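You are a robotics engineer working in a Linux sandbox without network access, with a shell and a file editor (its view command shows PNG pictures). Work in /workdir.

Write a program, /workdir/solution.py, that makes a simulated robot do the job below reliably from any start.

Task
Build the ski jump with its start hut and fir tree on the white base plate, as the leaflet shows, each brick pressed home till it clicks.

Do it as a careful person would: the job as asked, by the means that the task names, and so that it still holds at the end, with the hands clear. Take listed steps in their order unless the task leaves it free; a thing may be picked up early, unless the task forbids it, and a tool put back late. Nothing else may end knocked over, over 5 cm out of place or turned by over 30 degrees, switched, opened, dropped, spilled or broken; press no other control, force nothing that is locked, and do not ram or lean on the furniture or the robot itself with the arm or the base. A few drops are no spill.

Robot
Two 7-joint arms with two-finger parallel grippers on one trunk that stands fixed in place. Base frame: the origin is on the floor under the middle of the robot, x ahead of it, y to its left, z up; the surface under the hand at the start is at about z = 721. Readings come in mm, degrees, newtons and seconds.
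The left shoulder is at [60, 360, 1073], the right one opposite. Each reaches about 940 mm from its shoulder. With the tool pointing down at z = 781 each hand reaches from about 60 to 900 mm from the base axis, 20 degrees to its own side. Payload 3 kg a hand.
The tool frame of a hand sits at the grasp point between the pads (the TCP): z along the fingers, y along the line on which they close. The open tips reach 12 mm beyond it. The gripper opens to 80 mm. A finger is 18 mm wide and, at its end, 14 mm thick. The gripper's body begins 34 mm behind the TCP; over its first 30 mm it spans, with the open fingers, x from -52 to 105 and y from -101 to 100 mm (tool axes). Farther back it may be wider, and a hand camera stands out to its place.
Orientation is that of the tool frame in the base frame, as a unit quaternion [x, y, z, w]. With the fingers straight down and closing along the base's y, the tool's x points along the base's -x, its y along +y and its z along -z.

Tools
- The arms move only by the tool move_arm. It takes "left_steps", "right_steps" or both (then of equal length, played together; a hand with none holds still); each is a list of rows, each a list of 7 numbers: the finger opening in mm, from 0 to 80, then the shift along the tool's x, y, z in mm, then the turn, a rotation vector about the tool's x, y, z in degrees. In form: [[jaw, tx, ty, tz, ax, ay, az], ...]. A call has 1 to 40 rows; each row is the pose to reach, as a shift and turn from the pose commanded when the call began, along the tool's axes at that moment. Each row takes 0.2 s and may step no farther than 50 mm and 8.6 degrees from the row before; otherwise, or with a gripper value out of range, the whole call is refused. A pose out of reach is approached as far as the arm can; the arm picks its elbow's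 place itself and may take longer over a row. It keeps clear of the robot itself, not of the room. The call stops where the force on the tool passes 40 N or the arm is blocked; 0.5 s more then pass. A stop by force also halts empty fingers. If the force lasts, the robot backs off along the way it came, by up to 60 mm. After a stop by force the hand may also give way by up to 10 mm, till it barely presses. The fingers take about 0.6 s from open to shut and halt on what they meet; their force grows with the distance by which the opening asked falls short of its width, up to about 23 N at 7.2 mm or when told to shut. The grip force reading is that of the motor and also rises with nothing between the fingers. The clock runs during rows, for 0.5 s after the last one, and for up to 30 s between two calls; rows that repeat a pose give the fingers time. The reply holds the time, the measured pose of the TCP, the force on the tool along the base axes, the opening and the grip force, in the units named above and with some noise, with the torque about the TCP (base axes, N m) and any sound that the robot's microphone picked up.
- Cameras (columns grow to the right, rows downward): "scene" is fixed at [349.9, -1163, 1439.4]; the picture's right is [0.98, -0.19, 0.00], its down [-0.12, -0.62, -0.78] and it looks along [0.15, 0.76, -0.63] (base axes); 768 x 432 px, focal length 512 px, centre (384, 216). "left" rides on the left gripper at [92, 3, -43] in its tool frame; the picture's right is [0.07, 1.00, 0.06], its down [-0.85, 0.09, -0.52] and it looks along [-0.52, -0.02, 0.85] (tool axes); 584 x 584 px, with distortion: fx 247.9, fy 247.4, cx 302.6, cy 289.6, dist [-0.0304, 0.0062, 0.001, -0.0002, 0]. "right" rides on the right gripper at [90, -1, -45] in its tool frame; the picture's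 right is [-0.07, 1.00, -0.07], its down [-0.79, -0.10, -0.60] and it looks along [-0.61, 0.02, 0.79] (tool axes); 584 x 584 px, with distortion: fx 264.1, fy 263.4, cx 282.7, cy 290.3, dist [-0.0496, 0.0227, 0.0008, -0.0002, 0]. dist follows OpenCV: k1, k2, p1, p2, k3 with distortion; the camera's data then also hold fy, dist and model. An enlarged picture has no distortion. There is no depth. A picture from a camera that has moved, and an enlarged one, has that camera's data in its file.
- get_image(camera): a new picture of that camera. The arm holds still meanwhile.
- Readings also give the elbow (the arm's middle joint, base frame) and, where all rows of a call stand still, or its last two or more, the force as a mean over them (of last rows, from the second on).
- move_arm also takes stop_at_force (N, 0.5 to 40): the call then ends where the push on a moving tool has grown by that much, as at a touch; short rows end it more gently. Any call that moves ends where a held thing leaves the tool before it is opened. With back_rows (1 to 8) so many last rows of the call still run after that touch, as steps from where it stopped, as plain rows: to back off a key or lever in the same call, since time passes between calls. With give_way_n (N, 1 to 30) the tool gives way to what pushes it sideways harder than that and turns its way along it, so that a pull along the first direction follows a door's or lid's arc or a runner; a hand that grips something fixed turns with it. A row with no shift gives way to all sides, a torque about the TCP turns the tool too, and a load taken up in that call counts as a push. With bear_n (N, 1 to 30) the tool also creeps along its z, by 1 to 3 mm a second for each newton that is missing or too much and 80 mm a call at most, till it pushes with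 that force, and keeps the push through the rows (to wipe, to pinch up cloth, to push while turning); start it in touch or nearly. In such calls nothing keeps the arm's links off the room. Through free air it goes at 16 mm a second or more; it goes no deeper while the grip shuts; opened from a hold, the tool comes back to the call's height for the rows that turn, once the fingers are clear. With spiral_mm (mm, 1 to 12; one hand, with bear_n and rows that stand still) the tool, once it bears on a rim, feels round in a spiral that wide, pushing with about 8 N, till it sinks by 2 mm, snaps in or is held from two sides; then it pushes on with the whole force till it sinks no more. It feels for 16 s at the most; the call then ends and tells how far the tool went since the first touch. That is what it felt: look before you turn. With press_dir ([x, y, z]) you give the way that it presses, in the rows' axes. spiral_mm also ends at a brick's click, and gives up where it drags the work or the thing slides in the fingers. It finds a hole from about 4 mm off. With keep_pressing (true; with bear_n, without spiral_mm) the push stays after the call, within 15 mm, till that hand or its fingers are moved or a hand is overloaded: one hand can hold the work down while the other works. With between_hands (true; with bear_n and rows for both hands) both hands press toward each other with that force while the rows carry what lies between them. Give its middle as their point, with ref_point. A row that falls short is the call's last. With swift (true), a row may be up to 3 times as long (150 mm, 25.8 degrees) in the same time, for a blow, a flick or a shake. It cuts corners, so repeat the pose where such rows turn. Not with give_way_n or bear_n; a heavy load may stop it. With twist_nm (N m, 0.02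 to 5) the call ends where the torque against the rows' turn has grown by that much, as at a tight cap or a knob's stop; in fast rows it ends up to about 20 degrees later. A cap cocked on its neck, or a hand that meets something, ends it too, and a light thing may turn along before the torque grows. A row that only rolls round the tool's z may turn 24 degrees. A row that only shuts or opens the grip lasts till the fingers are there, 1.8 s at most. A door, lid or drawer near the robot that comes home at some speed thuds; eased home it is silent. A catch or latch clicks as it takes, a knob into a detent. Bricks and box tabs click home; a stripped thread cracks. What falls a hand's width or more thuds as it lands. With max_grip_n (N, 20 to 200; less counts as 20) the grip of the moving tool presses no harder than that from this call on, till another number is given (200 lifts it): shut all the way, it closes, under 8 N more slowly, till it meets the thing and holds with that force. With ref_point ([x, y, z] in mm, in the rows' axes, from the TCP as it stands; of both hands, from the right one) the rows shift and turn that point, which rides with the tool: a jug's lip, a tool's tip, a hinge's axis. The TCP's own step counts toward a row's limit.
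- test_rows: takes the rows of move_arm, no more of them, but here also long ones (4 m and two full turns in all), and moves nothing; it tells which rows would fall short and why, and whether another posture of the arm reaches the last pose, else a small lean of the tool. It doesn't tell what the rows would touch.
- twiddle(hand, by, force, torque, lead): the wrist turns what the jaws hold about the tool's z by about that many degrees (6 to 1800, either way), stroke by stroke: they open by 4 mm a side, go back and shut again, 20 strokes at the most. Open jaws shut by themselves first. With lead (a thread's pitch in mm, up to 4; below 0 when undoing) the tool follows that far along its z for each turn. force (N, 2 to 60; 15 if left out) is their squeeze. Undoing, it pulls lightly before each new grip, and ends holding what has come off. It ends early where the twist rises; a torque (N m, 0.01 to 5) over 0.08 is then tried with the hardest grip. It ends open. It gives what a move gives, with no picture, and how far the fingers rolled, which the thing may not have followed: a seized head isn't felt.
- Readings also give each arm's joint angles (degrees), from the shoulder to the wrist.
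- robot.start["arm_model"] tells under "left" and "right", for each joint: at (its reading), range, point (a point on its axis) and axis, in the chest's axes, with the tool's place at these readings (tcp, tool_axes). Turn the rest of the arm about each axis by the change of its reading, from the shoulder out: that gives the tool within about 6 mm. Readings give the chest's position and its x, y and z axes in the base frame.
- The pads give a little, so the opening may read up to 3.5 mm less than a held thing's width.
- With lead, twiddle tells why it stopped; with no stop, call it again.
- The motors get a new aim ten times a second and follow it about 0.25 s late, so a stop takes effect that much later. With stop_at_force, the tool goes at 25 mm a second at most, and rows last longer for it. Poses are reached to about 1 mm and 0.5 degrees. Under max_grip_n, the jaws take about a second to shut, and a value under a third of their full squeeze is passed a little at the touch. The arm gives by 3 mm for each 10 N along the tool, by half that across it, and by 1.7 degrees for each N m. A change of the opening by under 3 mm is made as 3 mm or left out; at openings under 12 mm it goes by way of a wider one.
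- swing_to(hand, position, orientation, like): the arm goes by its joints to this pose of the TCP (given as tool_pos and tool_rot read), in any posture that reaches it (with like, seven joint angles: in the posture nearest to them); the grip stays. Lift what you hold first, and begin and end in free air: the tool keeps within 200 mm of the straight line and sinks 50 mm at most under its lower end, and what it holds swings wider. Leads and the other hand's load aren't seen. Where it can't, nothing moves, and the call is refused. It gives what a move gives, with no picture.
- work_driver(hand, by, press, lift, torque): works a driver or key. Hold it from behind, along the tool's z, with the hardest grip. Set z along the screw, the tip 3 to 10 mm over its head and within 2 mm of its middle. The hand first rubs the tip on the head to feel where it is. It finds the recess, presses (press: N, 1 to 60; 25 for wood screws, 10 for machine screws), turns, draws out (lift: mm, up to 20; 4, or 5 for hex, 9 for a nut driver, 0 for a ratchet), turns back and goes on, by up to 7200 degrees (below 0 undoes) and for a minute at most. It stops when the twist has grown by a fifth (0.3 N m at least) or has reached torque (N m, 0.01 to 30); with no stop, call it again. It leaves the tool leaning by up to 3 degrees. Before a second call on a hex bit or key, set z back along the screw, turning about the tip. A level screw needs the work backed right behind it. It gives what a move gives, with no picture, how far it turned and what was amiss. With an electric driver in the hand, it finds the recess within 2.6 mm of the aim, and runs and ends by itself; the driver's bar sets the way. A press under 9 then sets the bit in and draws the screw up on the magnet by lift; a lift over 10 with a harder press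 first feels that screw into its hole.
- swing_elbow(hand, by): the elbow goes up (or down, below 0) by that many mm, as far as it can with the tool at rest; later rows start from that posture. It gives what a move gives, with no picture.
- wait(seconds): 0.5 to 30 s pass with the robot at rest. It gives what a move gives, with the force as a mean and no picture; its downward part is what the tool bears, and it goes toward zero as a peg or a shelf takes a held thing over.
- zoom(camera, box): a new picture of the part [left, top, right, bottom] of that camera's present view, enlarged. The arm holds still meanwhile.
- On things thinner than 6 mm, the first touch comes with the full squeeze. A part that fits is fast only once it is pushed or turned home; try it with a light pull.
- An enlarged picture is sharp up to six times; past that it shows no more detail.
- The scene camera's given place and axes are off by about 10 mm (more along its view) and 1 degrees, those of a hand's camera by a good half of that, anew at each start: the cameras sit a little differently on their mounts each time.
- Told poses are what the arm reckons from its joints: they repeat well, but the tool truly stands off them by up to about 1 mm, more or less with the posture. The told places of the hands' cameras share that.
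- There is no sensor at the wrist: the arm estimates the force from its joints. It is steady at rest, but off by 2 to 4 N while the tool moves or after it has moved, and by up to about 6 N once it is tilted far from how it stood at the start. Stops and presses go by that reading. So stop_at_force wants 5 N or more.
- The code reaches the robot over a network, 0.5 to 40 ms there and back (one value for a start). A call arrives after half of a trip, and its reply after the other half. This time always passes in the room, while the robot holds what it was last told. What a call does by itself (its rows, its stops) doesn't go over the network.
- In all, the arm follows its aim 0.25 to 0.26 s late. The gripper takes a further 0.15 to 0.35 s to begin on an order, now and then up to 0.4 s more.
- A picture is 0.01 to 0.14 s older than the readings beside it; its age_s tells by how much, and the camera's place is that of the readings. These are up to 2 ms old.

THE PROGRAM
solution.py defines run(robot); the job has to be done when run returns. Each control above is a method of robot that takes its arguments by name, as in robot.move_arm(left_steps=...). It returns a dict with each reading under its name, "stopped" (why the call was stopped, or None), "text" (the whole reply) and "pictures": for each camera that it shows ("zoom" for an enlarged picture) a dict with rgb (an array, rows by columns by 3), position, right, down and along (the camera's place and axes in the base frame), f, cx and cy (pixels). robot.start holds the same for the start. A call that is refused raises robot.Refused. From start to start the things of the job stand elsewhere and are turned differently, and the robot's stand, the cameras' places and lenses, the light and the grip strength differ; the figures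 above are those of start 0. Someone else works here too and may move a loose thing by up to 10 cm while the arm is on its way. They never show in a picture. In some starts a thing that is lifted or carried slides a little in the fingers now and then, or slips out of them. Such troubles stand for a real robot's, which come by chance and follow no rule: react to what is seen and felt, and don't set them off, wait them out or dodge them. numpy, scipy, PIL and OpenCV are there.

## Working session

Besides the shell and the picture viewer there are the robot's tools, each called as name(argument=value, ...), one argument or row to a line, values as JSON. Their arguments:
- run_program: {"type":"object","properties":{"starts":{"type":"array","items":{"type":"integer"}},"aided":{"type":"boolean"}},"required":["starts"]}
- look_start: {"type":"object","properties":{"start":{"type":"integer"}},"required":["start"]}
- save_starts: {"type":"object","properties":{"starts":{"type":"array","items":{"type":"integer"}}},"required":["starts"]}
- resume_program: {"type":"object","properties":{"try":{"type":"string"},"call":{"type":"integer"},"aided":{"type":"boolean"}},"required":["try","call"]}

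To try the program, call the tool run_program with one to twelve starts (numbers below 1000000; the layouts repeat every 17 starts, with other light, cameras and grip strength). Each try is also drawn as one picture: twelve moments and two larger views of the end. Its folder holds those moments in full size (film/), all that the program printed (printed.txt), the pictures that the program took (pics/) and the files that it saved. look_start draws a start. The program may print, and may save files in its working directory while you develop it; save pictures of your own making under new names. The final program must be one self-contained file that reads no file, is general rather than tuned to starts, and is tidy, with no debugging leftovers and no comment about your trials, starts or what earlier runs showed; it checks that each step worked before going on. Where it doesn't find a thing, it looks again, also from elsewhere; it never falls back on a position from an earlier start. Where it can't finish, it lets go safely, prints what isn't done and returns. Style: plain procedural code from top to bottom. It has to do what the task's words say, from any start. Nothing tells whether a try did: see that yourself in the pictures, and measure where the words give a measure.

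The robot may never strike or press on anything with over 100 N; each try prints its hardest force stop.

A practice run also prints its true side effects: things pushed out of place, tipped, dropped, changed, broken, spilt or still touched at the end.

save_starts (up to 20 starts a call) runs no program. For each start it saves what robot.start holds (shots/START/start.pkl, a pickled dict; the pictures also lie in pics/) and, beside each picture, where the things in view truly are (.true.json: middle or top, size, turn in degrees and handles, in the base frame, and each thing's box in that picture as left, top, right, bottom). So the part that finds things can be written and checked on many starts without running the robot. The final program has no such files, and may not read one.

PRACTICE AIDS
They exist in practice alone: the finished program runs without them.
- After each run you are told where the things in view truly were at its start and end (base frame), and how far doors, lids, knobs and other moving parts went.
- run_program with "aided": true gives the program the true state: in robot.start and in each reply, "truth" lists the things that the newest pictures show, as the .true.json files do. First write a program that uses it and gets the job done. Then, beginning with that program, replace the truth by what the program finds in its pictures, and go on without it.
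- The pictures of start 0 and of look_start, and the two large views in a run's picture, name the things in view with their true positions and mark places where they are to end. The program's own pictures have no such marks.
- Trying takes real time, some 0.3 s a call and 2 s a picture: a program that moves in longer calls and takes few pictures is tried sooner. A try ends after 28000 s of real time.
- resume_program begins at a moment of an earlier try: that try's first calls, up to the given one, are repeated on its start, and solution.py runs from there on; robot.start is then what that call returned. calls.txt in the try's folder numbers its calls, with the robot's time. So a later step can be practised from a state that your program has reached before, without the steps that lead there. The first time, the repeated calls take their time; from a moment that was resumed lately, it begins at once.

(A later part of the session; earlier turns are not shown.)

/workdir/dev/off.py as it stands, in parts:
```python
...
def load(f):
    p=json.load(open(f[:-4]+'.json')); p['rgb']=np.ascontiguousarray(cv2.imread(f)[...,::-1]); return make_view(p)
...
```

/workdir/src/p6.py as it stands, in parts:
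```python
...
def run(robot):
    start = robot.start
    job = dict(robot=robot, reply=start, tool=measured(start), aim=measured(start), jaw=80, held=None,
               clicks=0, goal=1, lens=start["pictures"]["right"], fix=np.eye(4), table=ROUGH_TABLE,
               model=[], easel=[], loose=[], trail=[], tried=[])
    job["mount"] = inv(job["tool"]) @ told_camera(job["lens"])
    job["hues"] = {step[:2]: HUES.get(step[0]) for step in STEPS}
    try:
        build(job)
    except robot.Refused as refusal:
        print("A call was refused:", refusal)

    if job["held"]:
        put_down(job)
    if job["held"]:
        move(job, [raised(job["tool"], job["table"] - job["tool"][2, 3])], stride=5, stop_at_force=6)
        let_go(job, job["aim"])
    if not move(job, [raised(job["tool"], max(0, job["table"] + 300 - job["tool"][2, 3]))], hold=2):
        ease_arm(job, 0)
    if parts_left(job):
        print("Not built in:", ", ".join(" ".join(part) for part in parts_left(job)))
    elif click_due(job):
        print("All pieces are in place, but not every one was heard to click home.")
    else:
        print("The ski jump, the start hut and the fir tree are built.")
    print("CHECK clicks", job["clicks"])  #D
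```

run_program(
  starts=[1012,1013,1014,1015,1016,1017,1018,1019,1020,1021,1022,1023],
  aided=false,
)

```text
start 1012: the program ran to its end; ended at 706 s after 561 calls; force stops 0; side effects: none; picture: runs/048_start1012/film.png
truly, at the start (base frame, mm): white base plate middle [620.0, -327.0, 732.0], turned 173.0 degrees; grey two-by-four brick middle [356.0, -126.0, 738.0], turned 144.0 degrees; grey two-by-two brick middle [560.0, -122.0, 738.0], turned 131.0 degrees; blue two-by-three sloped brick middle [857.0, -664.0, 738.0], turned -46.0 degrees; red two-by-four brick middle [501.0, -5.0, 738.0], turned 121.0 degrees; blue two-by-three sloped brick middle [626.0, -555.0, 738.0], turned 145.0 degrees; grey two-by-two brick middle [814.0, -590.0, 738.0], turned 146.0 degrees; blue two-by-three sloped brick middle [716.0, -568.0, 738.0], turned 60.0 degrees; blue one-by-two building tile middle [388.0, -256.0, 730.0], turned -51.0 degrees; orange two-by-two sloped brick middle [456.0, -365.0, 738.0], turned 144.0 degrees; yellow three-by-four building plate middle [904.0, -541.0, 732.0], turned 40.0 degrees; red one-by-two window frame middle [758.0, -537.0, 748.0], turned -54.0 degrees; red one-by-two window frame middle [500.0, -135.0, 748.0], turned 127.0 degrees; black two-by-four building plate middle [273.0, -136.0, 732.0], turned -44.0 degrees; brown two-by-two brick middle [424.0, -132.0, 738.0], turned -74.0 degrees; red two-by-two sloped brick middle [493.0, -196.0, 738.0], turned 108.0 degrees
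truly, at the end (base frame, mm): white base plate middle [623.0, -334.0, 732.0], turned 173.0 degrees; grey two-by-four brick middle [555.0, -358.0, 745.0], turned -7.0 degrees; grey two-by-two brick middle [603.0, -364.0, 745.0], turned 83.0 degrees; blue two-by-three sloped brick middle [579.0, -361.0, 783.0], turned -7.0 degrees; red two-by-four brick middle [555.0, -358.0, 764.0], turned -7.0 degrees; blue two-by-three sloped brick middle [611.0, -365.0, 764.0], turned -7.0 degrees; grey two-by-two brick middle [540.0, -356.0, 783.0], turned 83.0 degrees; blue two-by-three sloped brick middle [643.0, -369.0, 745.0], turned -7.0 degrees; blue one-by-two building tile middle [675.0, -372.0, 736.0], turned 83.0 degrees; orange two-by-two sloped brick middle [699.0, -375.0, 745.0], turned 173.0 degrees; yellow three-by-four building plate middle [548.0, -357.0, 796.0], turned -97.0 degrees; red one-by-two window frame middle [542.0, -332.0, 818.0], turned 173.0 degrees; red one-by-two window frame middle [537.0, -380.0, 818.0], turned 173.0 degrees; black two-by-four building plate middle [540.0, -356.0, 841.0], turned -97.0 degrees; brown two-by-two brick middle [674.0, -308.0, 745.0], turned -7.0 degrees; red two-by-two sloped brick middle [542.0, -340.0, 853.0], turned 83.0 degrees

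start 1013: the program ran to its end; ended at 695 s after 535 calls; force stops 0; side effects: none; picture: runs/048_start1013/film.png
truly, at the start (base frame, mm): white base plate middle [677.0, -219.0, 723.0], turned 136.0 degrees; grey two-by-four brick middle [379.0, 11.0, 729.0], turned 158.0 degrees; grey two-by-two brick middle [461.0, -197.0, 729.0], turned 147.0 degrees; blue two-by-three sloped brick middle [446.0, 96.0, 729.0], turned -171.0 degrees; red two-by-four brick middle [399.0, -153.0, 729.0], turned 124.0 degrees; blue two-by-three sloped brick middle [903.0, -580.0, 729.0], turned 170.0 degrees; grey two-by-two brick middle [545.0, -142.0, 729.0], turned 137.0 degrees; blue two-by-three sloped brick middle [842.0, -528.0, 729.0], turned 158.0 degrees; blue one-by-two building tile middle [401.0, -82.0, 720.0], turned -15.0 degrees; orange two-by-two sloped brick middle [789.0, -463.0, 729.0], turned 171.0 degrees; yellow three-by-four building plate middle [837.0, -284.0, 723.0], turned -56.0 degrees; red one-by-two window frame middle [779.0, -370.0, 739.0], turned -73.0 degrees; red one-by-two window frame middle [532.0, -1.0, 739.0], turned 133.0 degrees; black two-by-four building plate middle [320.0, -69.0, 723.0], turned -30.0 degrees; brown two-by-two brick middle [845.0, -460.0, 729.0], turned -77.0 degrees; red two-by-two sloped brick middle [563.0, -70.0, 729.0], turned 122.0 degrees
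truly, at the end (base frame, mm): white base plate middle [680.0, -220.0, 723.0], turned 137.0 degrees; grey two-by-four brick middle [611.0, -200.0, 735.0], turned -43.0 degrees; grey two-by-two brick middle [599.0, -189.0, 774.0], turned -43.0 degrees; blue two-by-three sloped brick middle [675.0, -260.0, 735.0], turned -43.0 degrees; red two-by-four brick middle [611.0, -200.0, 755.0], turned -43.0 degrees; blue two-by-three sloped brick middle [629.0, -216.0, 774.0], turned -43.0 degrees; grey two-by-two brick middle [646.0, -233.0, 735.0], turned 47.0 degrees; blue two-by-three sloped brick middle [652.0, -238.0, 755.0], turned -43.0 degrees; blue one-by-two building tile middle [699.0, -282.0, 727.0], turned 47.0 degrees; orange two-by-two sloped brick middle [716.0, -299.0, 735.0], turned 137.0 degrees; yellow three-by-four building plate middle [605.0, -195.0, 787.0], turned -133.0 degrees; red one-by-two window frame middle [583.0, -207.0, 809.0], turned -43.0 degrees; red one-by-two window frame middle [616.0, -171.0, 809.0], turned 137.0 degrees; black two-by-four building plate middle [600.0, -189.0, 831.0], turned -133.0 degrees; brown two-by-two brick middle [736.0, -230.0, 735.0], turned -43.0 degrees; red two-by-two sloped brick middle [589.0, -201.0, 844.0], turned -133.0 degrees

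start 1014: the program ran to its end; ended at 739 s after 586 calls; force stops 0; side effects: none; picture: runs/048_start1014/film.png
truly, at the start (base frame, mm): white base plate middle [622.0, -359.0, 721.0], turned 152.0 degrees; grey two-by-four brick middle [709.0, -624.0, 728.0], turned -47.0 degrees; grey two-by-two brick middle [866.0, -692.0, 728.0], turned 130.0 degrees; blue two-by-three sloped brick middle [483.0, -258.0, 728.0], turned 0.0 degrees; red two-by-four brick middle [383.0, -58.0, 728.0], turned -47.0 degrees; blue two-by-three sloped brick middle [653.0, -530.0, 728.0], turned 126.0 degrees; grey two-by-two brick middle [434.0, -126.0, 728.0], turned 114.0 degrees; blue two-by-three sloped brick middle [776.0, -623.0, 728.0], turned -85.0 degrees; blue one-by-two building tile middle [433.0, -217.0, 719.0], turned -85.0 degrees; orange two-by-two sloped brick middle [572.0, -116.0, 728.0], turned 127.0 degrees; yellow three-by-four building plate middle [814.0, -490.0, 721.0], turned -73.0 degrees; red one-by-two window frame middle [693.0, -505.0, 737.0], turned -62.0 degrees; red one-by-two window frame middle [514.0, -105.0, 737.0], turned 146.0 degrees; black two-by-four building plate middle [339.0, -125.0, 721.0], turned -76.0 degrees; brown two-by-two brick middle [591.0, -192.0, 728.0], turned -27.0 degrees; red two-by-two sloped brick middle [437.0, -19.0, 728.0], turned 167.0 degrees
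truly, at the end (base frame, mm): white base plate middle [621.0, -365.0, 721.0], turned 151.0 degrees; grey two-by-four brick middle [550.0, -362.0, 734.0], turned 151.0 degrees; grey two-by-two brick middle [536.0, -354.0, 773.0], turned 61.0 degrees; blue two-by-three sloped brick middle [599.0, -389.0, 754.0], turned -29.0 degrees; red two-by-four brick middle [550.0, -362.0, 753.0], turned 151.0 degrees; blue two-by-three sloped brick middle [571.0, -374.0, 773.0], turned -29.0 degrees; grey two-by-two brick middle [592.0, -385.0, 734.0], turned -29.0 degrees; blue two-by-three sloped brick middle [627.0, -404.0, 734.0], turned -29.0 degrees; blue one-by-two building tile middle [655.0, -420.0, 726.0], turned 62.0 degrees; orange two-by-two sloped brick middle [676.0, -431.0, 734.0], turned 151.0 degrees; yellow three-by-four building plate middle [543.0, -358.0, 785.0], turned -119.0 degrees; red one-by-two window frame middle [547.0, -333.0, 808.0], turned -29.0 degrees; red one-by-two window frame middle [524.0, -375.0, 808.0], turned 151.0 degrees; black two-by-four building plate middle [536.0, -354.0, 830.0], turned -119.0 degrees; brown two-by-two brick middle [679.0, -360.0, 734.0], turned -29.0 degrees; red two-by-two sloped brick middle [543.0, -340.0, 843.0], turned 61.0 degrees

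start 1015: the program ran to its end; ended at 665 s after 507 calls; force stops 1, the hardest at 40 N; side effects: none; picture: runs/048_start1015/film.png
truly, at the start (base frame, mm): white base plate middle [655.0, -306.0, 720.0], turned 157.0 degrees; grey two-by-four brick middle [518.0, -33.0, 727.0], turned 138.0 degrees; grey two-by-two brick middle [529.0, -158.0, 727.0], turned 158.0 degrees; blue two-by-three sloped brick middle [419.0, -206.0, 727.0], turned -19.0 degrees; red two-by-four brick middle [721.0, -527.0, 727.0], turned 132.0 degrees; blue two-by-three sloped brick middle [804.0, -627.0, 727.0], turned -53.0 degrees; grey two-by-two brick middle [607.0, -85.0, 727.0], turned 141.0 degrees; blue two-by-three sloped brick middle [887.0, -544.0, 727.0], turned 110.0 degrees; blue one-by-two building tile middle [388.0, -88.0, 718.0], turned -24.0 degrees; orange two-by-two sloped brick middle [662.0, -461.0, 727.0], turned 115.0 degrees; yellow three-by-four building plate middle [903.0, -449.0, 720.0], turned -56.0 degrees; red one-by-two window frame middle [739.0, -426.0, 736.0], turned -96.0 degrees; red one-by-two window frame middle [454.0, -28.0, 736.0], turned 136.0 degrees; black two-by-four building plate middle [332.0, -55.0, 720.0], turned -70.0 degrees; brown two-by-two brick middle [433.0, -147.0, 727.0], turned -71.0 degrees; red two-by-two sloped brick middle [503.0, -207.0, 727.0], turned 105.0 degrees
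truly, at the end (base frame, mm): white base plate middle [655.0, -313.0, 720.0], turned 157.0 degrees; grey two-by-four brick middle [583.0, -317.0, 733.0], turned -23.0 degrees; grey two-by-two brick middle [628.0, -336.0, 733.0], turned 67.0 degrees; blue two-by-three sloped brick middle [665.0, -351.0, 733.0], turned -23.0 degrees; red two-by-four brick middle [583.0, -317.0, 752.0], turned 157.0 degrees; blue two-by-three sloped brick middle [635.0, -339.0, 753.0], turned -23.0 degrees; grey two-by-two brick middle [569.0, -311.0, 772.0], turned 67.0 degrees; blue two-by-three sloped brick middle [606.0, -327.0, 772.0], turned -23.0 degrees; blue one-by-two building tile middle [694.0, -364.0, 725.0], turned 67.0 degrees; orange two-by-two sloped brick middle [716.0, -373.0, 733.0], turned 157.0 degrees; yellow three-by-four building plate middle [576.0, -314.0, 784.0], turned -113.0 degrees; red one-by-two window frame middle [560.0, -333.0, 807.0], turned -23.0 degrees; red one-by-two window frame middle [578.0, -289.0, 807.0], turned 157.0 degrees; black two-by-four building plate middle [569.0, -311.0, 829.0], turned -113.0 degrees; brown two-by-two brick middle [711.0, -302.0, 733.0], turned -23.0 degrees; red two-by-two sloped brick middle [563.0, -326.0, 842.0], turned -113.0 degrees

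start 1016: the program ran to its end; ended at 958 s after 690 calls; force stops 1, the hardest at 50 N; side effects: none; picture: runs/048_start1016/film.png
truly, at the start (base frame, mm): white base plate middle [609.0, -373.0, 720.0], turned 117.0 degrees; grey two-by-four brick middle [522.0, -64.0, 726.0], turned -51.0 degrees; grey two-by-two brick middle [446.0, -162.0, 726.0], turned 118.0 degrees; blue two-by-three sloped brick middle [325.0, -111.0, 726.0], turned -87.0 degrees; red two-by-four brick middle [447.0, -256.0, 726.0], turned -72.0 degrees; blue two-by-three sloped brick middle [553.0, -606.0, 726.0], turned 97.0 degrees; grey two-by-two brick middle [482.0, -347.0, 726.0], turned 138.0 degrees; blue two-by-three sloped brick middle [544.0, -210.0, 726.0], turned 110.0 degrees; blue one-by-two building tile middle [391.0, -371.0, 718.0], turned -90.0 degrees; orange two-by-two sloped brick middle [770.0, -533.0, 726.0], turned 113.0 degrees; yellow three-by-four building plate middle [718.0, -577.0, 720.0], turned -53.0 degrees; red one-by-two window frame middle [553.0, -533.0, 736.0], turned -86.0 degrees; red one-by-two window frame middle [402.0, -261.0, 736.0], turned 113.0 degrees; black two-by-four building plate middle [282.0, -178.0, 720.0], turned -63.0 degrees; brown two-by-two brick middle [854.0, -735.0, 726.0], turned -75.0 degrees; red two-by-two sloped brick middle [660.0, -627.0, 726.0], turned 124.0 degrees
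truly, at the end (base frame, mm): white base plate middle [608.0, -372.0, 720.0], turned 116.0 degrees; grey two-by-four brick middle [551.0, -329.0, 733.0], turned 116.0 degrees; grey two-by-two brick middle [544.0, -314.0, 771.0], turned 26.0 degrees; blue two-by-three sloped brick middle [562.0, -350.0, 771.0], turned -64.0 degrees; red two-by-four brick middle [551.0, -329.0, 752.0], turned -64.0 degrees; blue two-by-three sloped brick middle [576.0, -379.0, 752.0], turned -64.0 degrees; grey two-by-two brick middle [573.0, -372.0, 733.0], turned -154.0 degrees; blue two-by-three sloped brick middle [590.0, -408.0, 733.0], turned -64.0 degrees; blue one-by-two building tile middle [604.0, -436.0, 724.0], turned 26.0 degrees; orange two-by-two sloped brick middle [615.0, -458.0, 733.0], turned 116.0 degrees; yellow three-by-four building plate middle [548.0, -322.0, 784.0], turned -154.0 degrees; red one-by-two window frame middle [566.0, -304.0, 806.0], turned -64.0 degrees; red one-by-two window frame middle [523.0, -325.0, 806.0], turned 116.0 degrees; black two-by-four building plate middle [545.0, -314.0, 829.0], turned -154.0 degrees; brown two-by-two brick middle [658.0, -401.0, 733.0], turned 116.0 degrees; red two-by-two sloped brick middle [559.0, -307.0, 841.0], turned 26.0 degrees

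start 1017: the program ran to its end; ended at 863 s after 645 calls; force stops 1, the hardest at 40 N; side effects: none; picture: runs/048_start1017/film.png
truly, at the start (base frame, mm): white base plate middle [599.0, -369.0, 728.0], turned 121.0 degrees; grey two-by-four brick middle [839.0, -716.0, 735.0], turned 153.0 degrees; grey two-by-two brick middle [492.0, -161.0, 735.0], turned 125.0 degrees; blue two-by-three sloped brick middle [449.0, -207.0, 735.0], turned 147.0 degrees; red two-by-four brick middle [454.0, -15.0, 735.0], turned -54.0 degrees; blue two-by-three sloped brick middle [393.0, -276.0, 735.0], turned 135.0 degrees; grey two-by-two brick middle [797.0, -626.0, 735.0], turned 108.0 degrees; blue two-by-three sloped brick middle [646.0, -575.0, 735.0], turned -62.0 degrees; blue one-by-two building tile middle [364.0, -158.0, 726.0], turned -108.0 degrees; orange two-by-two sloped brick middle [453.0, -301.0, 735.0], turned 122.0 degrees; yellow three-by-four building plate middle [296.0, -136.0, 728.0], turned -43.0 degrees; red one-by-two window frame middle [605.0, -521.0, 744.0], turned -36.0 degrees; red one-by-two window frame middle [433.0, -74.0, 744.0], turned 107.0 degrees; black two-by-four building plate middle [812.0, -459.0, 728.0], turned -52.0 degrees; brown two-by-two brick middle [676.0, -633.0, 735.0], turned -62.0 degrees; red two-by-two sloped brick middle [764.0, -534.0, 735.0], turned 145.0 degrees
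truly, at the end (base frame, mm): white base plate middle [612.0, -304.0, 728.0], turned 120.0 degrees; grey two-by-four brick middle [552.0, -264.0, 741.0], turned -60.0 degrees; grey two-by-two brick middle [576.0, -306.0, 741.0], turned 30.0 degrees; blue two-by-three sloped brick middle [580.0, -313.0, 760.0], turned -60.0 degrees; red two-by-four brick middle [552.0, -264.0, 760.0], turned -60.0 degrees; blue two-by-three sloped brick middle [564.0, -285.0, 780.0], turned -60.0 degrees; blue two-by-three sloped brick middle [596.0, -340.0, 741.0], turned -60.0 degrees; blue one-by-two building tile middle [612.0, -368.0, 733.0], turned -150.0 degrees; orange two-by-two sloped brick middle [624.0, -389.0, 741.0], turned 120.0 degrees; yellow three-by-four building plate middle [549.0, -257.0, 792.0], turned -150.0 degrees; red one-by-two window frame middle [566.0, -238.0, 815.0], turned -60.0 degrees; red one-by-two window frame middle [524.0, -262.0, 815.0], turned -60.0 degrees; black two-by-four building plate middle [545.0, -250.0, 837.0], turned -150.0 degrees; red two-by-two sloped brick middle [559.0, -242.0, 850.0], turned 29.0 degrees; red two-by-two sloped brick middle [531.0, -258.0, 850.0], turned -150.0 degrees; green four-by-four building plate middle [664.0, -329.0, 754.0], turned -60.0 degrees

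start 1018: the program ran to its end; ended at 620 s after 476 calls; force stops 0; side effects: none; picture: runs/048_start1018/film.png
truly, at the start (base frame, mm): white base plate middle [666.0, -414.0, 715.0], turned 123.0 degrees; grey two-by-four brick middle [411.0, -223.0, 722.0], turned 107.0 degrees; grey two-by-two brick middle [605.0, -228.0, 722.0], turned 139.0 degrees; blue two-by-three sloped brick middle [663.0, -655.0, 722.0], turned -122.0 degrees; red two-by-four brick middle [487.0, -109.0, 722.0], turned 121.0 degrees; blue two-by-three sloped brick middle [536.0, -170.0, 722.0], turned -45.0 degrees; grey two-by-two brick middle [505.0, -369.0, 722.0], turned 159.0 degrees; blue two-by-three sloped brick middle [619.0, -700.0, 722.0], turned -56.0 degrees; blue one-by-two building tile middle [491.0, -284.0, 713.0], turned -60.0 degrees; orange two-by-two sloped brick middle [687.0, -761.0, 722.0], turned 144.0 degrees; yellow three-by-four building plate middle [583.0, -523.0, 715.0], turned -58.0 degrees; red one-by-two window frame middle [775.0, -575.0, 731.0], turned -39.0 degrees; red one-by-two window frame middle [403.0, -294.0, 731.0], turned 130.0 degrees; black two-by-four building plate middle [318.0, -200.0, 715.0], turned -63.0 degrees; brown two-by-two brick middle [762.0, -784.0, 722.0], turned -62.0 degrees; red two-by-two sloped brick middle [358.0, -103.0, 722.0], turned 98.0 degrees
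truly, at the end (base frame, mm): white base plate middle [664.0, -419.0, 715.0], turned 122.0 degrees; grey two-by-four brick middle [603.0, -381.0, 728.0], turned -58.0 degrees; grey two-by-two brick middle [595.0, -368.0, 767.0], turned -58.0 degrees; blue two-by-three sloped brick middle [650.0, -456.0, 728.0], turned -58.0 degrees; red two-by-four brick middle [603.0, -381.0, 747.0], turned -58.0 degrees; blue two-by-three sloped brick middle [616.0, -402.0, 767.0], turned -58.0 degrees; grey two-by-two brick middle [628.0, -422.0, 728.0], turned 32.0 degrees; blue two-by-three sloped brick middle [633.0, -429.0, 748.0], turned -58.0 degrees; blue one-by-two building tile middle [667.0, -483.0, 720.0], turned 32.0 degrees; orange two-by-two sloped brick middle [679.0, -503.0, 728.0], turned 122.0 degrees; yellow three-by-four building plate middle [599.0, -375.0, 779.0], turned -148.0 degrees; red one-by-two window frame middle [574.0, -380.0, 802.0], turned -58.0 degrees; red one-by-two window frame middle [615.0, -355.0, 802.0], turned 122.0 degrees; black two-by-four building plate middle [595.0, -368.0, 824.0], turned -148.0 degrees; red two-by-two sloped brick middle [608.0, -359.0, 837.0], turned 32.0 degrees; red two-by-two sloped brick middle [581.0, -376.0, 837.0], turned -148.0 degrees

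start 1019: the program ran to its end; ended at 653 s after 493 calls; force stops 1, the hardest at 40 N; side effects: none; picture: runs/048_start1019/film.png
truly, at the start (base frame, mm): white base plate middle [615.0, -345.0, 735.0], turned 130.0 degrees; grey two-by-four brick middle [366.0, -122.0, 741.0], turned 113.0 degrees; grey two-by-two brick middle [482.0, -354.0, 741.0], turned 138.0 degrees; blue two-by-three sloped brick middle [559.0, -196.0, 741.0], turned -47.0 degrees; red two-by-four brick middle [728.0, -771.0, 741.0], turned -65.0 degrees; blue two-by-three sloped brick middle [517.0, -517.0, 741.0], turned 95.0 degrees; grey two-by-two brick middle [702.0, -671.0, 741.0], turned 120.0 degrees; blue two-by-three sloped brick middle [585.0, -658.0, 741.0], turned -63.0 degrees; blue one-by-two building tile middle [301.0, -213.0, 732.0], turned -23.0 degrees; orange two-by-two sloped brick middle [755.0, -704.0, 741.0], turned 132.0 degrees; yellow three-by-four building plate middle [750.0, -571.0, 735.0], turned -60.0 degrees; red one-by-two window frame middle [624.0, -554.0, 751.0], turned -51.0 degrees; red one-by-two window frame middle [442.0, -133.0, 751.0], turned 116.0 degrees; black two-by-four building plate middle [278.0, -129.0, 735.0], turned -35.0 degrees; brown two-by-two brick middle [397.0, -199.0, 741.0], turned -46.0 degrees; red two-by-two sloped brick middle [368.0, -279.0, 741.0], turned 86.0 degrees
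truly, at the end (base frame, mm): white base plate middle [612.0, -347.0, 735.0], turned 131.0 degrees; grey two-by-four brick middle [546.0, -319.0, 747.0], turned -49.0 degrees; grey two-by-two brick middle [536.0, -307.0, 786.0], turned 41.0 degrees; blue two-by-three sloped brick middle [562.0, -337.0, 786.0], turned -49.0 degrees; red two-by-four brick middle [546.0, -319.0, 767.0], turned 131.0 degrees; blue two-by-three sloped brick middle [582.0, -361.0, 767.0], turned -49.0 degrees; grey two-by-two brick middle [577.0, -355.0, 747.0], turned 131.0 degrees; blue two-by-three sloped brick middle [603.0, -386.0, 748.0], turned -49.0 degrees; blue one-by-two building tile middle [624.0, -410.0, 739.0], turned 41.0 degrees; orange two-by-two sloped brick middle [640.0, -428.0, 747.0], turned 131.0 degrees; yellow three-by-four building plate middle [541.0, -313.0, 799.0], turned -139.0 degrees; red one-by-two window frame middle [554.0, -291.0, 821.0], turned -49.0 degrees; red one-by-two window frame middle [517.0, -322.0, 821.0], turned 131.0 degrees; black two-by-four building plate middle [536.0, -307.0, 843.0], turned -139.0 degrees; brown two-by-two brick middle [667.0, -362.0, 747.0], turned -49.0 degrees; red two-by-two sloped brick middle [548.0, -296.0, 856.0], turned 41.0 degrees

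start 1020: the program ran to its end; ended at 643 s after 527 calls; force stops 0; side effects: none; picture: runs/048_start1020/film.png
truly, at the start (base frame, mm): white base plate middle [567.0, -448.0, 727.0], turned 130.0 degrees; grey two-by-four brick middle [541.0, -629.0, 733.0], turned 136.0 degrees; grey two-by-two brick middle [401.0, -418.0, 733.0], turned 82.0 degrees; blue two-by-three sloped brick middle [388.0, -249.0, 733.0], turned -58.0 degrees; red two-by-four brick middle [648.0, -668.0, 733.0], turned -125.0 degrees; blue two-by-three sloped brick middle [702.0, -613.0, 733.0], turned 59.0 degrees; grey two-by-two brick middle [586.0, -704.0, 733.0], turned 142.0 degrees; blue two-by-three sloped brick middle [782.0, -771.0, 733.0], turned -55.0 degrees; blue one-by-two building tile middle [349.0, -337.0, 724.0], turned -86.0 degrees; orange two-by-two sloped brick middle [519.0, -551.0, 733.0], turned 93.0 degrees; yellow three-by-four building plate middle [796.0, -636.0, 727.0], turned 25.0 degrees; red one-by-two window frame middle [641.0, -577.0, 743.0], turned -51.0 degrees; red one-by-two window frame middle [435.0, -138.0, 743.0], turned 139.0 degrees; black two-by-four building plate middle [282.0, -148.0, 727.0], turned -54.0 degrees; brown two-by-two brick middle [484.0, -265.0, 733.0], turned -61.0 degrees; red two-by-two sloped brick middle [527.0, -307.0, 733.0], turned 92.0 degrees
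truly, at the end (base frame, mm): white base plate middle [567.0, -444.0, 727.0], turned 130.0 degrees; grey two-by-four brick middle [501.0, -416.0, 739.0], turned -50.0 degrees; grey two-by-two brick middle [532.0, -453.0, 739.0], turned 130.0 degrees; blue two-by-three sloped brick middle [558.0, -483.0, 739.0], turned -50.0 degrees; red two-by-four brick middle [501.0, -416.0, 759.0], turned 130.0 degrees; blue two-by-three sloped brick middle [537.0, -459.0, 759.0], turned -50.0 degrees; blue two-by-three sloped brick middle [516.0, -434.0, 778.0], turned -50.0 degrees; blue one-by-two building tile middle [578.0, -508.0, 731.0], turned 40.0 degrees; orange two-by-two sloped brick middle [594.0, -526.0, 740.0], turned 130.0 degrees; yellow three-by-four building plate middle [496.0, -410.0, 791.0], turned 40.0 degrees; red one-by-two window frame middle [509.0, -388.0, 813.0], turned -50.0 degrees; red one-by-two window frame middle [472.0, -419.0, 813.0], turned 130.0 degrees; black two-by-four building plate middle [491.0, -404.0, 835.0], turned -140.0 degrees; brown two-by-two brick middle [622.0, -461.0, 739.0], turned -50.0 degrees; red two-by-two sloped brick middle [503.0, -393.0, 848.0], turned 40.0 degrees; red two-by-two sloped brick middle [479.0, -414.0, 848.0], turned -140.0 degrees

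start 1021: the program ran to its end; ended at 733 s after 549 calls; force stops 1, the hardest at 40 N; side effects: none; picture: runs/048_start1021/film.png
truly, at the start (base frame, mm): white base plate middle [625.0, -280.0, 730.0], turned 139.0 degrees; grey two-by-four brick middle [364.0, -89.0, 737.0], turned 115.0 degrees; grey two-by-two brick middle [453.0, -278.0, 737.0], turned 144.0 degrees; blue two-by-three sloped brick middle [797.0, -569.0, 737.0], turned -114.0 degrees; red two-by-four brick middle [389.0, -33.0, 737.0], turned -46.0 degrees; blue two-by-three sloped brick middle [673.0, -496.0, 737.0], turned 131.0 degrees; grey two-by-two brick middle [537.0, -36.0, 737.0], turned 152.0 degrees; blue two-by-three sloped brick middle [709.0, -574.0, 737.0], turned -37.0 degrees; blue one-by-two building tile middle [475.0, -133.0, 728.0], turned -49.0 degrees; orange two-by-two sloped brick middle [847.0, -453.0, 737.0], turned 156.0 degrees; yellow three-by-four building plate middle [927.0, -470.0, 730.0], turned -45.0 degrees; red one-by-two window frame middle [657.0, -434.0, 746.0], turned -49.0 degrees; red one-by-two window frame middle [506.0, -85.0, 746.0], turned 138.0 degrees; black two-by-four building plate middle [304.0, -110.0, 730.0], turned -66.0 degrees; brown two-by-two brick middle [456.0, -22.0, 737.0], turned -26.0 degrees; red two-by-two sloped brick middle [525.0, -174.0, 737.0], turned 127.0 degrees
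truly, at the end (base frame, mm): white base plate middle [620.0, -282.0, 730.0], turned 139.0 degrees; grey two-by-four brick middle [551.0, -264.0, 743.0], turned -41.0 degrees; grey two-by-two brick middle [587.0, -296.0, 743.0], turned 49.0 degrees; blue two-by-three sloped brick middle [617.0, -322.0, 743.0], turned -41.0 degrees; red two-by-four brick middle [551.0, -264.0, 762.0], turned 139.0 degrees; blue two-by-three sloped brick middle [593.0, -301.0, 762.0], turned -41.0 degrees; grey two-by-two brick middle [539.0, -253.0, 782.0], turned 139.0 degrees; blue two-by-three sloped brick middle [569.0, -280.0, 782.0], turned -41.0 degrees; blue one-by-two building tile middle [641.0, -343.0, 735.0], turned 49.0 degrees; orange two-by-two sloped brick middle [659.0, -359.0, 743.0], turned 138.0 degrees; yellow three-by-four building plate middle [545.0, -258.0, 794.0], turned -131.0 degrees; red one-by-two window frame middle [555.0, -235.0, 817.0], turned -42.0 degrees; red one-by-two window frame middle [523.0, -271.0, 817.0], turned 139.0 degrees; black two-by-four building plate middle [539.0, -253.0, 839.0], turned -132.0 degrees; brown two-by-two brick middle [677.0, -290.0, 743.0], turned -41.0 degrees; red two-by-two sloped brick middle [550.0, -241.0, 852.0], turned 48.0 degrees

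start 1022: the program ran to its end; ended at 839 s after 610 calls; force stops 0; side effects: none; picture: runs/048_start1022/film.png
truly, at the start (base frame, mm): white base plate middle [615.0, -395.0, 726.0], turned 116.0 degrees; grey two-by-four brick middle [824.0, -725.0, 732.0], turned 92.0 degrees; grey two-by-two brick middle [555.0, -217.0, 732.0], turned 140.0 degrees; blue two-by-three sloped brick middle [429.0, -214.0, 732.0], turned -31.0 degrees; blue two-by-three sloped brick middle [485.0, -113.0, 732.0], turned 107.0 degrees; grey two-by-two brick middle [699.0, -666.0, 732.0], turned 119.0 degrees; blue two-by-three sloped brick middle [635.0, -710.0, 732.0], turned 126.0 degrees; blue one-by-two building tile middle [441.0, -131.0, 724.0], turned -40.0 degrees; orange two-by-two sloped brick middle [448.0, -389.0, 732.0], turned 141.0 degrees; yellow three-by-four building plate middle [732.0, -530.0, 726.0], turned -50.0 degrees; red one-by-two window frame middle [524.0, -519.0, 742.0], turned -40.0 degrees; red one-by-two window frame middle [397.0, -252.0, 742.0], turned 150.0 degrees; black two-by-four building plate middle [419.0, -43.0, 726.0], turned -55.0 degrees; brown two-by-two brick middle [492.0, -8.0, 732.0], turned -19.0 degrees; red two-by-two sloped brick middle [589.0, -634.0, 732.0], turned 127.0 degrees; red two-by-two sloped brick middle [582.0, -567.0, 732.0], turned -58.0 degrees
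truly, at the end (base frame, mm): white base plate middle [606.0, -396.0, 726.0], turned 114.0 degrees; grey two-by-four brick middle [551.0, -351.0, 739.0], turned -66.0 degrees; grey two-by-two brick middle [545.0, -336.0, 777.0], turned 24.0 degrees; blue two-by-three sloped brick middle [561.0, -373.0, 777.0], turned -66.0 degrees; red two-by-four brick middle [551.0, -351.0, 758.0], turned -66.0 degrees; blue two-by-three sloped brick middle [574.0, -402.0, 758.0], turned -66.0 degrees; grey two-by-two brick middle [570.0, -395.0, 739.0], turned 24.0 degrees; blue two-by-three sloped brick middle [587.0, -431.0, 739.0], turned -66.0 degrees; blue one-by-two building tile middle [600.0, -460.0, 730.0], turned 24.0 degrees; orange two-by-two sloped brick middle [609.0, -482.0, 739.0], turned 114.0 degrees; yellow three-by-four building plate middle [548.0, -343.0, 790.0], turned -156.0 degrees; red one-by-two window frame middle [523.0, -346.0, 813.0], turned -66.0 degrees; red one-by-two window frame middle [567.0, -326.0, 812.0], turned 114.0 degrees; black two-by-four building plate middle [545.0, -336.0, 835.0], turned -156.0 degrees; brown two-by-two brick middle [655.0, -427.0, 739.0], turned -66.0 degrees; red two-by-two sloped brick middle [560.0, -329.0, 848.0], turned 24.0 degrees

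start 1023: the program ran to its end; ended at 705 s after 534 calls; force stops 0; side effects: none; picture: runs/048_start1023/film.png
truly, at the start (base frame, mm): white base plate middle [656.0, -310.0, 723.0], turned 138.0 degrees; grey two-by-four brick middle [448.0, 43.0, 730.0], turned 149.0 degrees; grey two-by-two brick middle [666.0, -492.0, 730.0], turned 178.0 degrees; blue two-by-three sloped brick middle [773.0, -396.0, 730.0], turned -134.0 degrees; red two-by-four brick middle [362.0, -36.0, 730.0], turned -44.0 degrees; blue two-by-three sloped brick middle [457.0, -112.0, 730.0], turned 143.0 degrees; grey two-by-two brick middle [898.0, -533.0, 730.0], turned 168.0 degrees; blue two-by-three sloped brick middle [713.0, -549.0, 730.0], turned -38.0 degrees; blue one-by-two building tile middle [367.0, -102.0, 721.0], turned -61.0 degrees; orange two-by-two sloped brick middle [404.0, -192.0, 730.0], turned 120.0 degrees; yellow three-by-four building plate middle [840.0, -341.0, 723.0], turned -41.0 degrees; red one-by-two window frame middle [723.0, -456.0, 739.0], turned -65.0 degrees; red one-by-two window frame middle [463.0, -24.0, 739.0], turned 113.0 degrees; black two-by-four building plate middle [302.0, -75.0, 723.0], turned -64.0 degrees; brown two-by-two brick middle [550.0, -192.0, 730.0], turned -72.0 degrees; red two-by-two sloped brick middle [570.0, -134.0, 730.0], turned 145.0 degrees
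truly, at the end (base frame, mm): white base plate middle [657.0, -313.0, 723.0], turned 139.0 degrees; grey two-by-four brick middle [588.0, -295.0, 736.0], turned -41.0 degrees; grey two-by-two brick middle [624.0, -327.0, 736.0], turned 49.0 degrees; blue two-by-three sloped brick middle [654.0, -353.0, 736.0], turned -41.0 degrees; red two-by-four brick middle [588.0, -295.0, 755.0], turned 139.0 degrees; blue two-by-three sloped brick middle [606.0, -311.0, 775.0], turned -41.0 degrees; grey two-by-two brick middle [576.0, -285.0, 775.0], turned 49.0 degrees; blue two-by-three sloped brick middle [630.0, -332.0, 756.0], turned -41.0 degrees; blue one-by-two building tile middle [678.0, -374.0, 728.0], turned -131.0 degrees; orange two-by-two sloped brick middle [697.0, -390.0, 736.0], turned 139.0 degrees; yellow three-by-four building plate middle [582.0, -290.0, 787.0], turned -131.0 degrees; red one-by-two window frame middle [560.0, -303.0, 810.0], turned -41.0 degrees; red one-by-two window frame middle [591.0, -267.0, 810.0], turned -41.0 degrees; black two-by-four building plate middle [576.0, -285.0, 832.0], turned -131.0 degrees; brown two-by-two brick middle [714.0, -320.0, 736.0], turned 139.0 degrees; red two-by-two sloped brick middle [586.0, -273.0, 845.0], turned 49.0 degrees
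```

```bash
cd /workdir && dev/ev 048 | sed 's/The ski jump, the start hut and the fir tree are built./BUILT/' | grep -v '^-1  missing \[\] 19'
```

```text
== 048_start1012
18 round brick 676 BUILT|CHECK clicks 19
== 048_start1013
16 4x4 plate 572 put 1.0|gone 4x4 plate [602.13 -61.17]|new 4x4 plate [611 -66 59] 0.91 127 0.86 []
18 round brick 667 BUILT|CHECK clicks 19
== 048_start1014
0 2x4 brick 69 LOST 85.4 ('2x4 brick', array([677.1, -570.2, 788.5])) True |STOP 85.4 slip r5|srch|new 2x4 brick [684 -587 109] 0.78 -120 0.04 []
13 2x4 plate 513 dabs 3
18 round brick 672 put 1.0|STOP 706.4 ['row 4 (row 4: joint 5, 6 at its end (1 is at the  r44|BUILT|CHECK clicks 19
== 048_start1015
2 2x4 brick 130 STOP 162.6 limit r1
7 2x3 slope 300 put 1.0|gone 2x3 slope [643.02 -152.17]|new 2x3 slope [648 -154 150] 0.93 -136 0.96 []
18 round brick 640 BUILT|CHECK clicks 19
== 048_start1016
2 2x4 brick 132 STOP 163.4 limit r1
3 2x3 slope 166 gone 2x3 slope [324.14 -110.86]|refound [0.04 -0.76 0 0 0 0.14] 0.58|srch|new 2x3 slope [338 -173 -88] 0.8 -134 0.72 []
12 2x2 brick 469 put 1.0|put 1.0|LOST 488.6 ('2x2 brick', array([709 , -540 , 773.5])) True 0|STOP 488.6 slip r4|srch|fallen 709 -540 727 u0 0 0|hint 649 -550 727 u-1 0.66 43|hint 649 -550 727 u-1 0.66 43|fallen 649 -550 729 u-1 0.63 39|put -0.08|srch|fallen 425 -168 730 u-0 0.68 45|put 0.99|gone 2x2 brick [423.63 -166.66]|new 2x2 brick [425 -171 30] 0.62 32 0.64 []
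13 2x4 plate 677 LOST 692.8 ('2x4 plate', array([501.5, -290.6, 863.1])) True|STOP 692.8 slip r12|srch|new 2x4 plate [473 -278 54] 0.64 80 0.05 []|fallen 474 -278 718 u1 0.66 82|put 1.0
16 4x4 plate 837 LOST 848.8 ('4x4 plate', array([779.1, -617.3, 779.5])) True|STOP 848.8 slip r1|refound [0.4 -0.26 0 0 0 -0.2] 0.59|srch|new 4x4 plate [790 -640 42] 0.69 129 0.65 []|LOST 871.6 ('4x4 plate', array([715.6, -502.9, 806.3])) True|STOP 871.6 slip r10|refound [-0.27 0.12 0 0 0 0.02] 0.58|srch|new 4x4 plate [729 -529 83] 0.7 128 0.66 []
18 round brick 932 BUILT|CHECK clicks 19
== 048_start1017
8 3x4 plate 362 STOP 395.4 limit r1
15 2x2 slope 573 LOST 588.7 ('2x2 slope', array([381.5, -114.8, 802])) True 0|STOP 588.7 slip r3|srch|new 2x2 slope [384 -103 12] 0.85 17 0.87 []
18 round brick 706 put 1.0|LOST 764.0 ('round brick', array([550.7, -195.2, 907.5])) Tr|STOP 764.0 slip r6|srch|new round brick [540 -182 79] 0.91 135 0.74 []|put 1.0|put 1.0|LOST 825.5 ('round brick', array([517.7, -157.9, 790.3])) Fa|STOP 825.5 touch r9|srch|new round brick [522 -150 55] 0.88 135 0.75 []|BUILT|CHECK clicks 19
== 048_start1018
0 2x4 brick 76 gone 2x4 brick [410.93 -223.13]|srch|new 2x4 brick [421 -147 108] 0.83 47 0.06 []
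18 round brick 593 BUILT|CHECK clicks 19
== 048_start1019
2 2x4 brick 132 dabs 3
11 window 390 dabs 3
16 4x4 plate 540 put 1.0|STOP 592.2 limit r1
18 round brick 626 BUILT|CHECK clicks 19
== 048_start1020
17 2x2 brick 585 dabs 3
18 round brick 613 BUILT|CHECK clicks 19
== 048_start1021
7 2x3 slope 277 dabs 3
8 3x4 plate 305 put 1.0|gone 3x4 plate [766.7 -530.59]|new 3x4 plate [766 -540 88] 0.92 42 0.86 []
16 4x4 plate 594 LOST 606.4 ('4x4 plate', array([752.6, -386 , 789.4])) True |STOP 606.4 slip r3|srch|new 4x4 plate [754 -386 36] 0.96 133 0.68 []|STOP 646.6 limit r1
18 round brick 680 put 1.0|BUILT|CHECK clicks 19
== 048_start1022
0 2x4 brick 78 put 1.0|STOP 99.4['row 8 (row 8: joint 6 at its end (1 is at the shou r88|LOST 116.6 ('2x4 brick', array([525.8, -402.4, 793.9])) True|STOP 116.6 slip r9|srch|new 2x4 brick [521 -416 64] 0.7 -140 0.06 []|new window [566 -550 32] 0.65 18 0.51 []|fallen 521 -415 734 u0.99 0.89 166|LOST 166.0 ('2x4 brick', array([521 , -418.2, 795.3])) True |STOP 166.0 slip r1|no put down True|srch|fallen 526 -417 734 u0.99 0.85 151|put 1.0|STOP 212.1 touch r14
9 2x2 slope 506 put 1.0|dabs 3
15 2x2 slope 714 dabs 3
16 4x4 plate 744 new 4x4 plate [792 -597 36] 0.87 123 0.81 ['4x4 plate']
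18 round brick 808 BUILT|CHECK clicks 19
== 048_start1023
2 2x4 brick 121 LOST 134.8 ('2x4 brick', array([362.5, -36.5, 790.8])) True |STOP 134.8 slip r1|srch|new 2x4 brick [363 -36 130] 0.88 5 0.81 []
3 2x3 slope 184 gone 2x3 slope [713.82 -549.33]|srch|new 2x3 slope [787 -488 -43] 0.91 -138 0.74 []|dabs 3
18 round brick 678 BUILT|CHECK clicks 19
```

```bash
cd /workdir && python - <<'EOF'
import pickle,glob,numpy as np
for f in sorted(glob.glob('runs/048_start1017/job??.pkl')):
    j=pickle.load(open(f,'rb')); print(f[-6:-4],j['plate'][:2,3].round(1),end=' ')
EOF
echo; sed 's/  */ /g' runs/048_start1017/printed.txt | head -32 | cut -c1-130; grep -n 'refound' runs/048_start1017/printed.txt | sed 's/  */ /g'
```

```text
00 [ 610.2 -301. ] 01 [ 610.9 -301.4] 02 [ 610.6 -302.1] 03 [ 610.7 -302. ] 04 [ 610.1 -302.2] 05 [ 610.6 -302.1] 06 [ 611.8 -301.6] 07 [ 610.8 -301. ] 08 [ 610.9 -300.9] 09 [ 610.5 -300.9] 10 [ 610.2 -301.5] 11 [ 610.3 -301.2] 12 [ 611.2 -300.6] 13 [ 610.4 -302. ] 14 [ 610.6 -302.1] 15 [ 610.8 -302.4] 16 [ 610.6 -302. ] 17 [ 611.5 -303.2] 18 [ 612.1 -303.3] 
 at [ 420. -380. 1073.] off [ 0. -0.2 0. 0.1 0. -0.1] tw -27 [ -6. -34. 3. 151. 2. 63. -20.]
 at [ 458. -464. 1073.] off [-0.2 -0. -0.1 -0.1 -0. -0.2] tw 4 [ -1. -32. -18. 153. 8. 46. -57.]
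leaflet [ 749.11 -255.39 725.51 0. 0. -41.78] 0.9455752513222745
 at [ 602. -372. 886.] off [-0. -0.3 0.2 0. 0.3 -0.1] tw -103 [ -7. 15. 6. 129. -3. 36. 60.]
cal [ 600.38 -366.74 724.82 0.03 0.41 120.36]
 at [ 583. -318. 887.] off [-0. -0.3 0.3 0.1 0.1 -0.1] tw -19 [-15. 14. 19. 132. -8. 35. -20.]
cal [ 596.21 -367.2 724.43 -0.03 -0.15 120.35]
 at [ 552. -392. 876.] off [-0. -0.2 0.2 0.1 0.1 -0.2] tw -11 [-42. 11. 39. 147. 30. 9. -64.]
cal [ 599.12 -368.76 724.19 0.33 0.2 120.36]
 at [ 658. -330. 869.] off [ 0.2 -0.5 0.5 0.1 0. -0.2] tw -17 [ -5. 37. 12. 94. -18. 74. -15.]
cal [ 599.44 -368.84 723.26 0.06 -0.04 120.7 ]
 at [ 621. -410. 884.] off [-0.4 -0.7 0.3 -0. 0.1 -0.4] tw -9 [-20. 19. 15. 124. -8. 38. -30.]
cal [ 599.3 -368.79 723.19 0.02 -0.02 120.64]
 at [ 595. -368. 885.] off [ 0. -0.5 -0.1 -0.1 0.1 0. ] tw 66 [ -30. 16. 28. 130. -14. 36. -102.]
cal [ 599.31 -368.49 723.35 0.06 -0.01 120.58]
calibrated [ -2.93 0.89 2.2 0.17 0.33 -0.06 599.35 -368.68 723.19 -59.39] [0.17 0.39 0.62 0.14 0.13 0.15] [0.15 0.17 0.16 0.03 0.0
 at [ 458. -464. 1073.] off [-0.6 0. -0.1 0.1 0.3 -0. ] tw 4 [-42. -32. 21. 150. 35. 53. -76.]
leaflet [ 749.91 -253.25 723.19 0. 0. -41.76] 0.9090301036881914
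 at [ 599. -369. 770.] off [-0.3 -0.3 -0.6 -0.1 -0.1 -0.3] tw -13 [-23. 33. 19. 127. -26. 24. -13.]
 model [-1.61 1.24 -0.73 0.21 -0.07 0.11] 0.23 -36 1040
 at [ 618. -345. 992.] off [-0.1 -0.4 0.1 0. -0.2 -0.2] tw -3 [-25. 12. 30. 115. -14. 62. -32.]
 refound [-52.57 44.37 0. 0. 0. 0.16] 0.9
 at [ 611. -301. 770.] off [-0.1 -0.5 -0.3 -0. -0. -0. ] tw -20 [-17. 35. 21. 124. -27. 26. -6.]
 model [-0.15 -0.58 0.02 0.01 0.01 0.07] 0.91 72 1050
 press 4.2 [-0.4 -0.6 4.59 -0. -0. -0.1 ] [0.9 0.5 0.9]
 press 2.4 [-0.7 -0.7 2.39 -0. -0. -0.1 ] [0.6 0.5 1.9]
 press 0.6 [ 0.2 -0.3 0.39 -0. -0. -0.1 ] [-0.5 1.3 0.7]
 press -1.2 [ 0.5 -0.3 -0.11 -0. -0. -0.1 ] [-0.7 0.1 4.1]
 press -2.8 [ 0.5 -0.3 -0.11 -0.08 -0.14 -0.1 ] [ 0.3 -0.4 7. ]
 press -3.5 [ 0.5 -0.3 -0.11 -0.08 -0.14 -0.1 ] [ 0.8 -0.8 7.1]
CHECK felt -0.11064540531629063
 at [ 560. -307. 1043.] off [-0.8 -0.9 -0.2 -0. 0.2 -0.3] tw -45 [-24. -7. 29. 130. 4. 56. -3.]
22: refound [-52.57 44.37 0. 0. 0. 0.16] 0.9
453: refound [-0.11 0.22 0. 0. 0. -0.06] 0.85
557: refound [-0.14 0.27 0. 0. 0. -0.02] 0.87
587: refound [-0.24 -0.07 0. 0. 0. -0. ] 0.86
```

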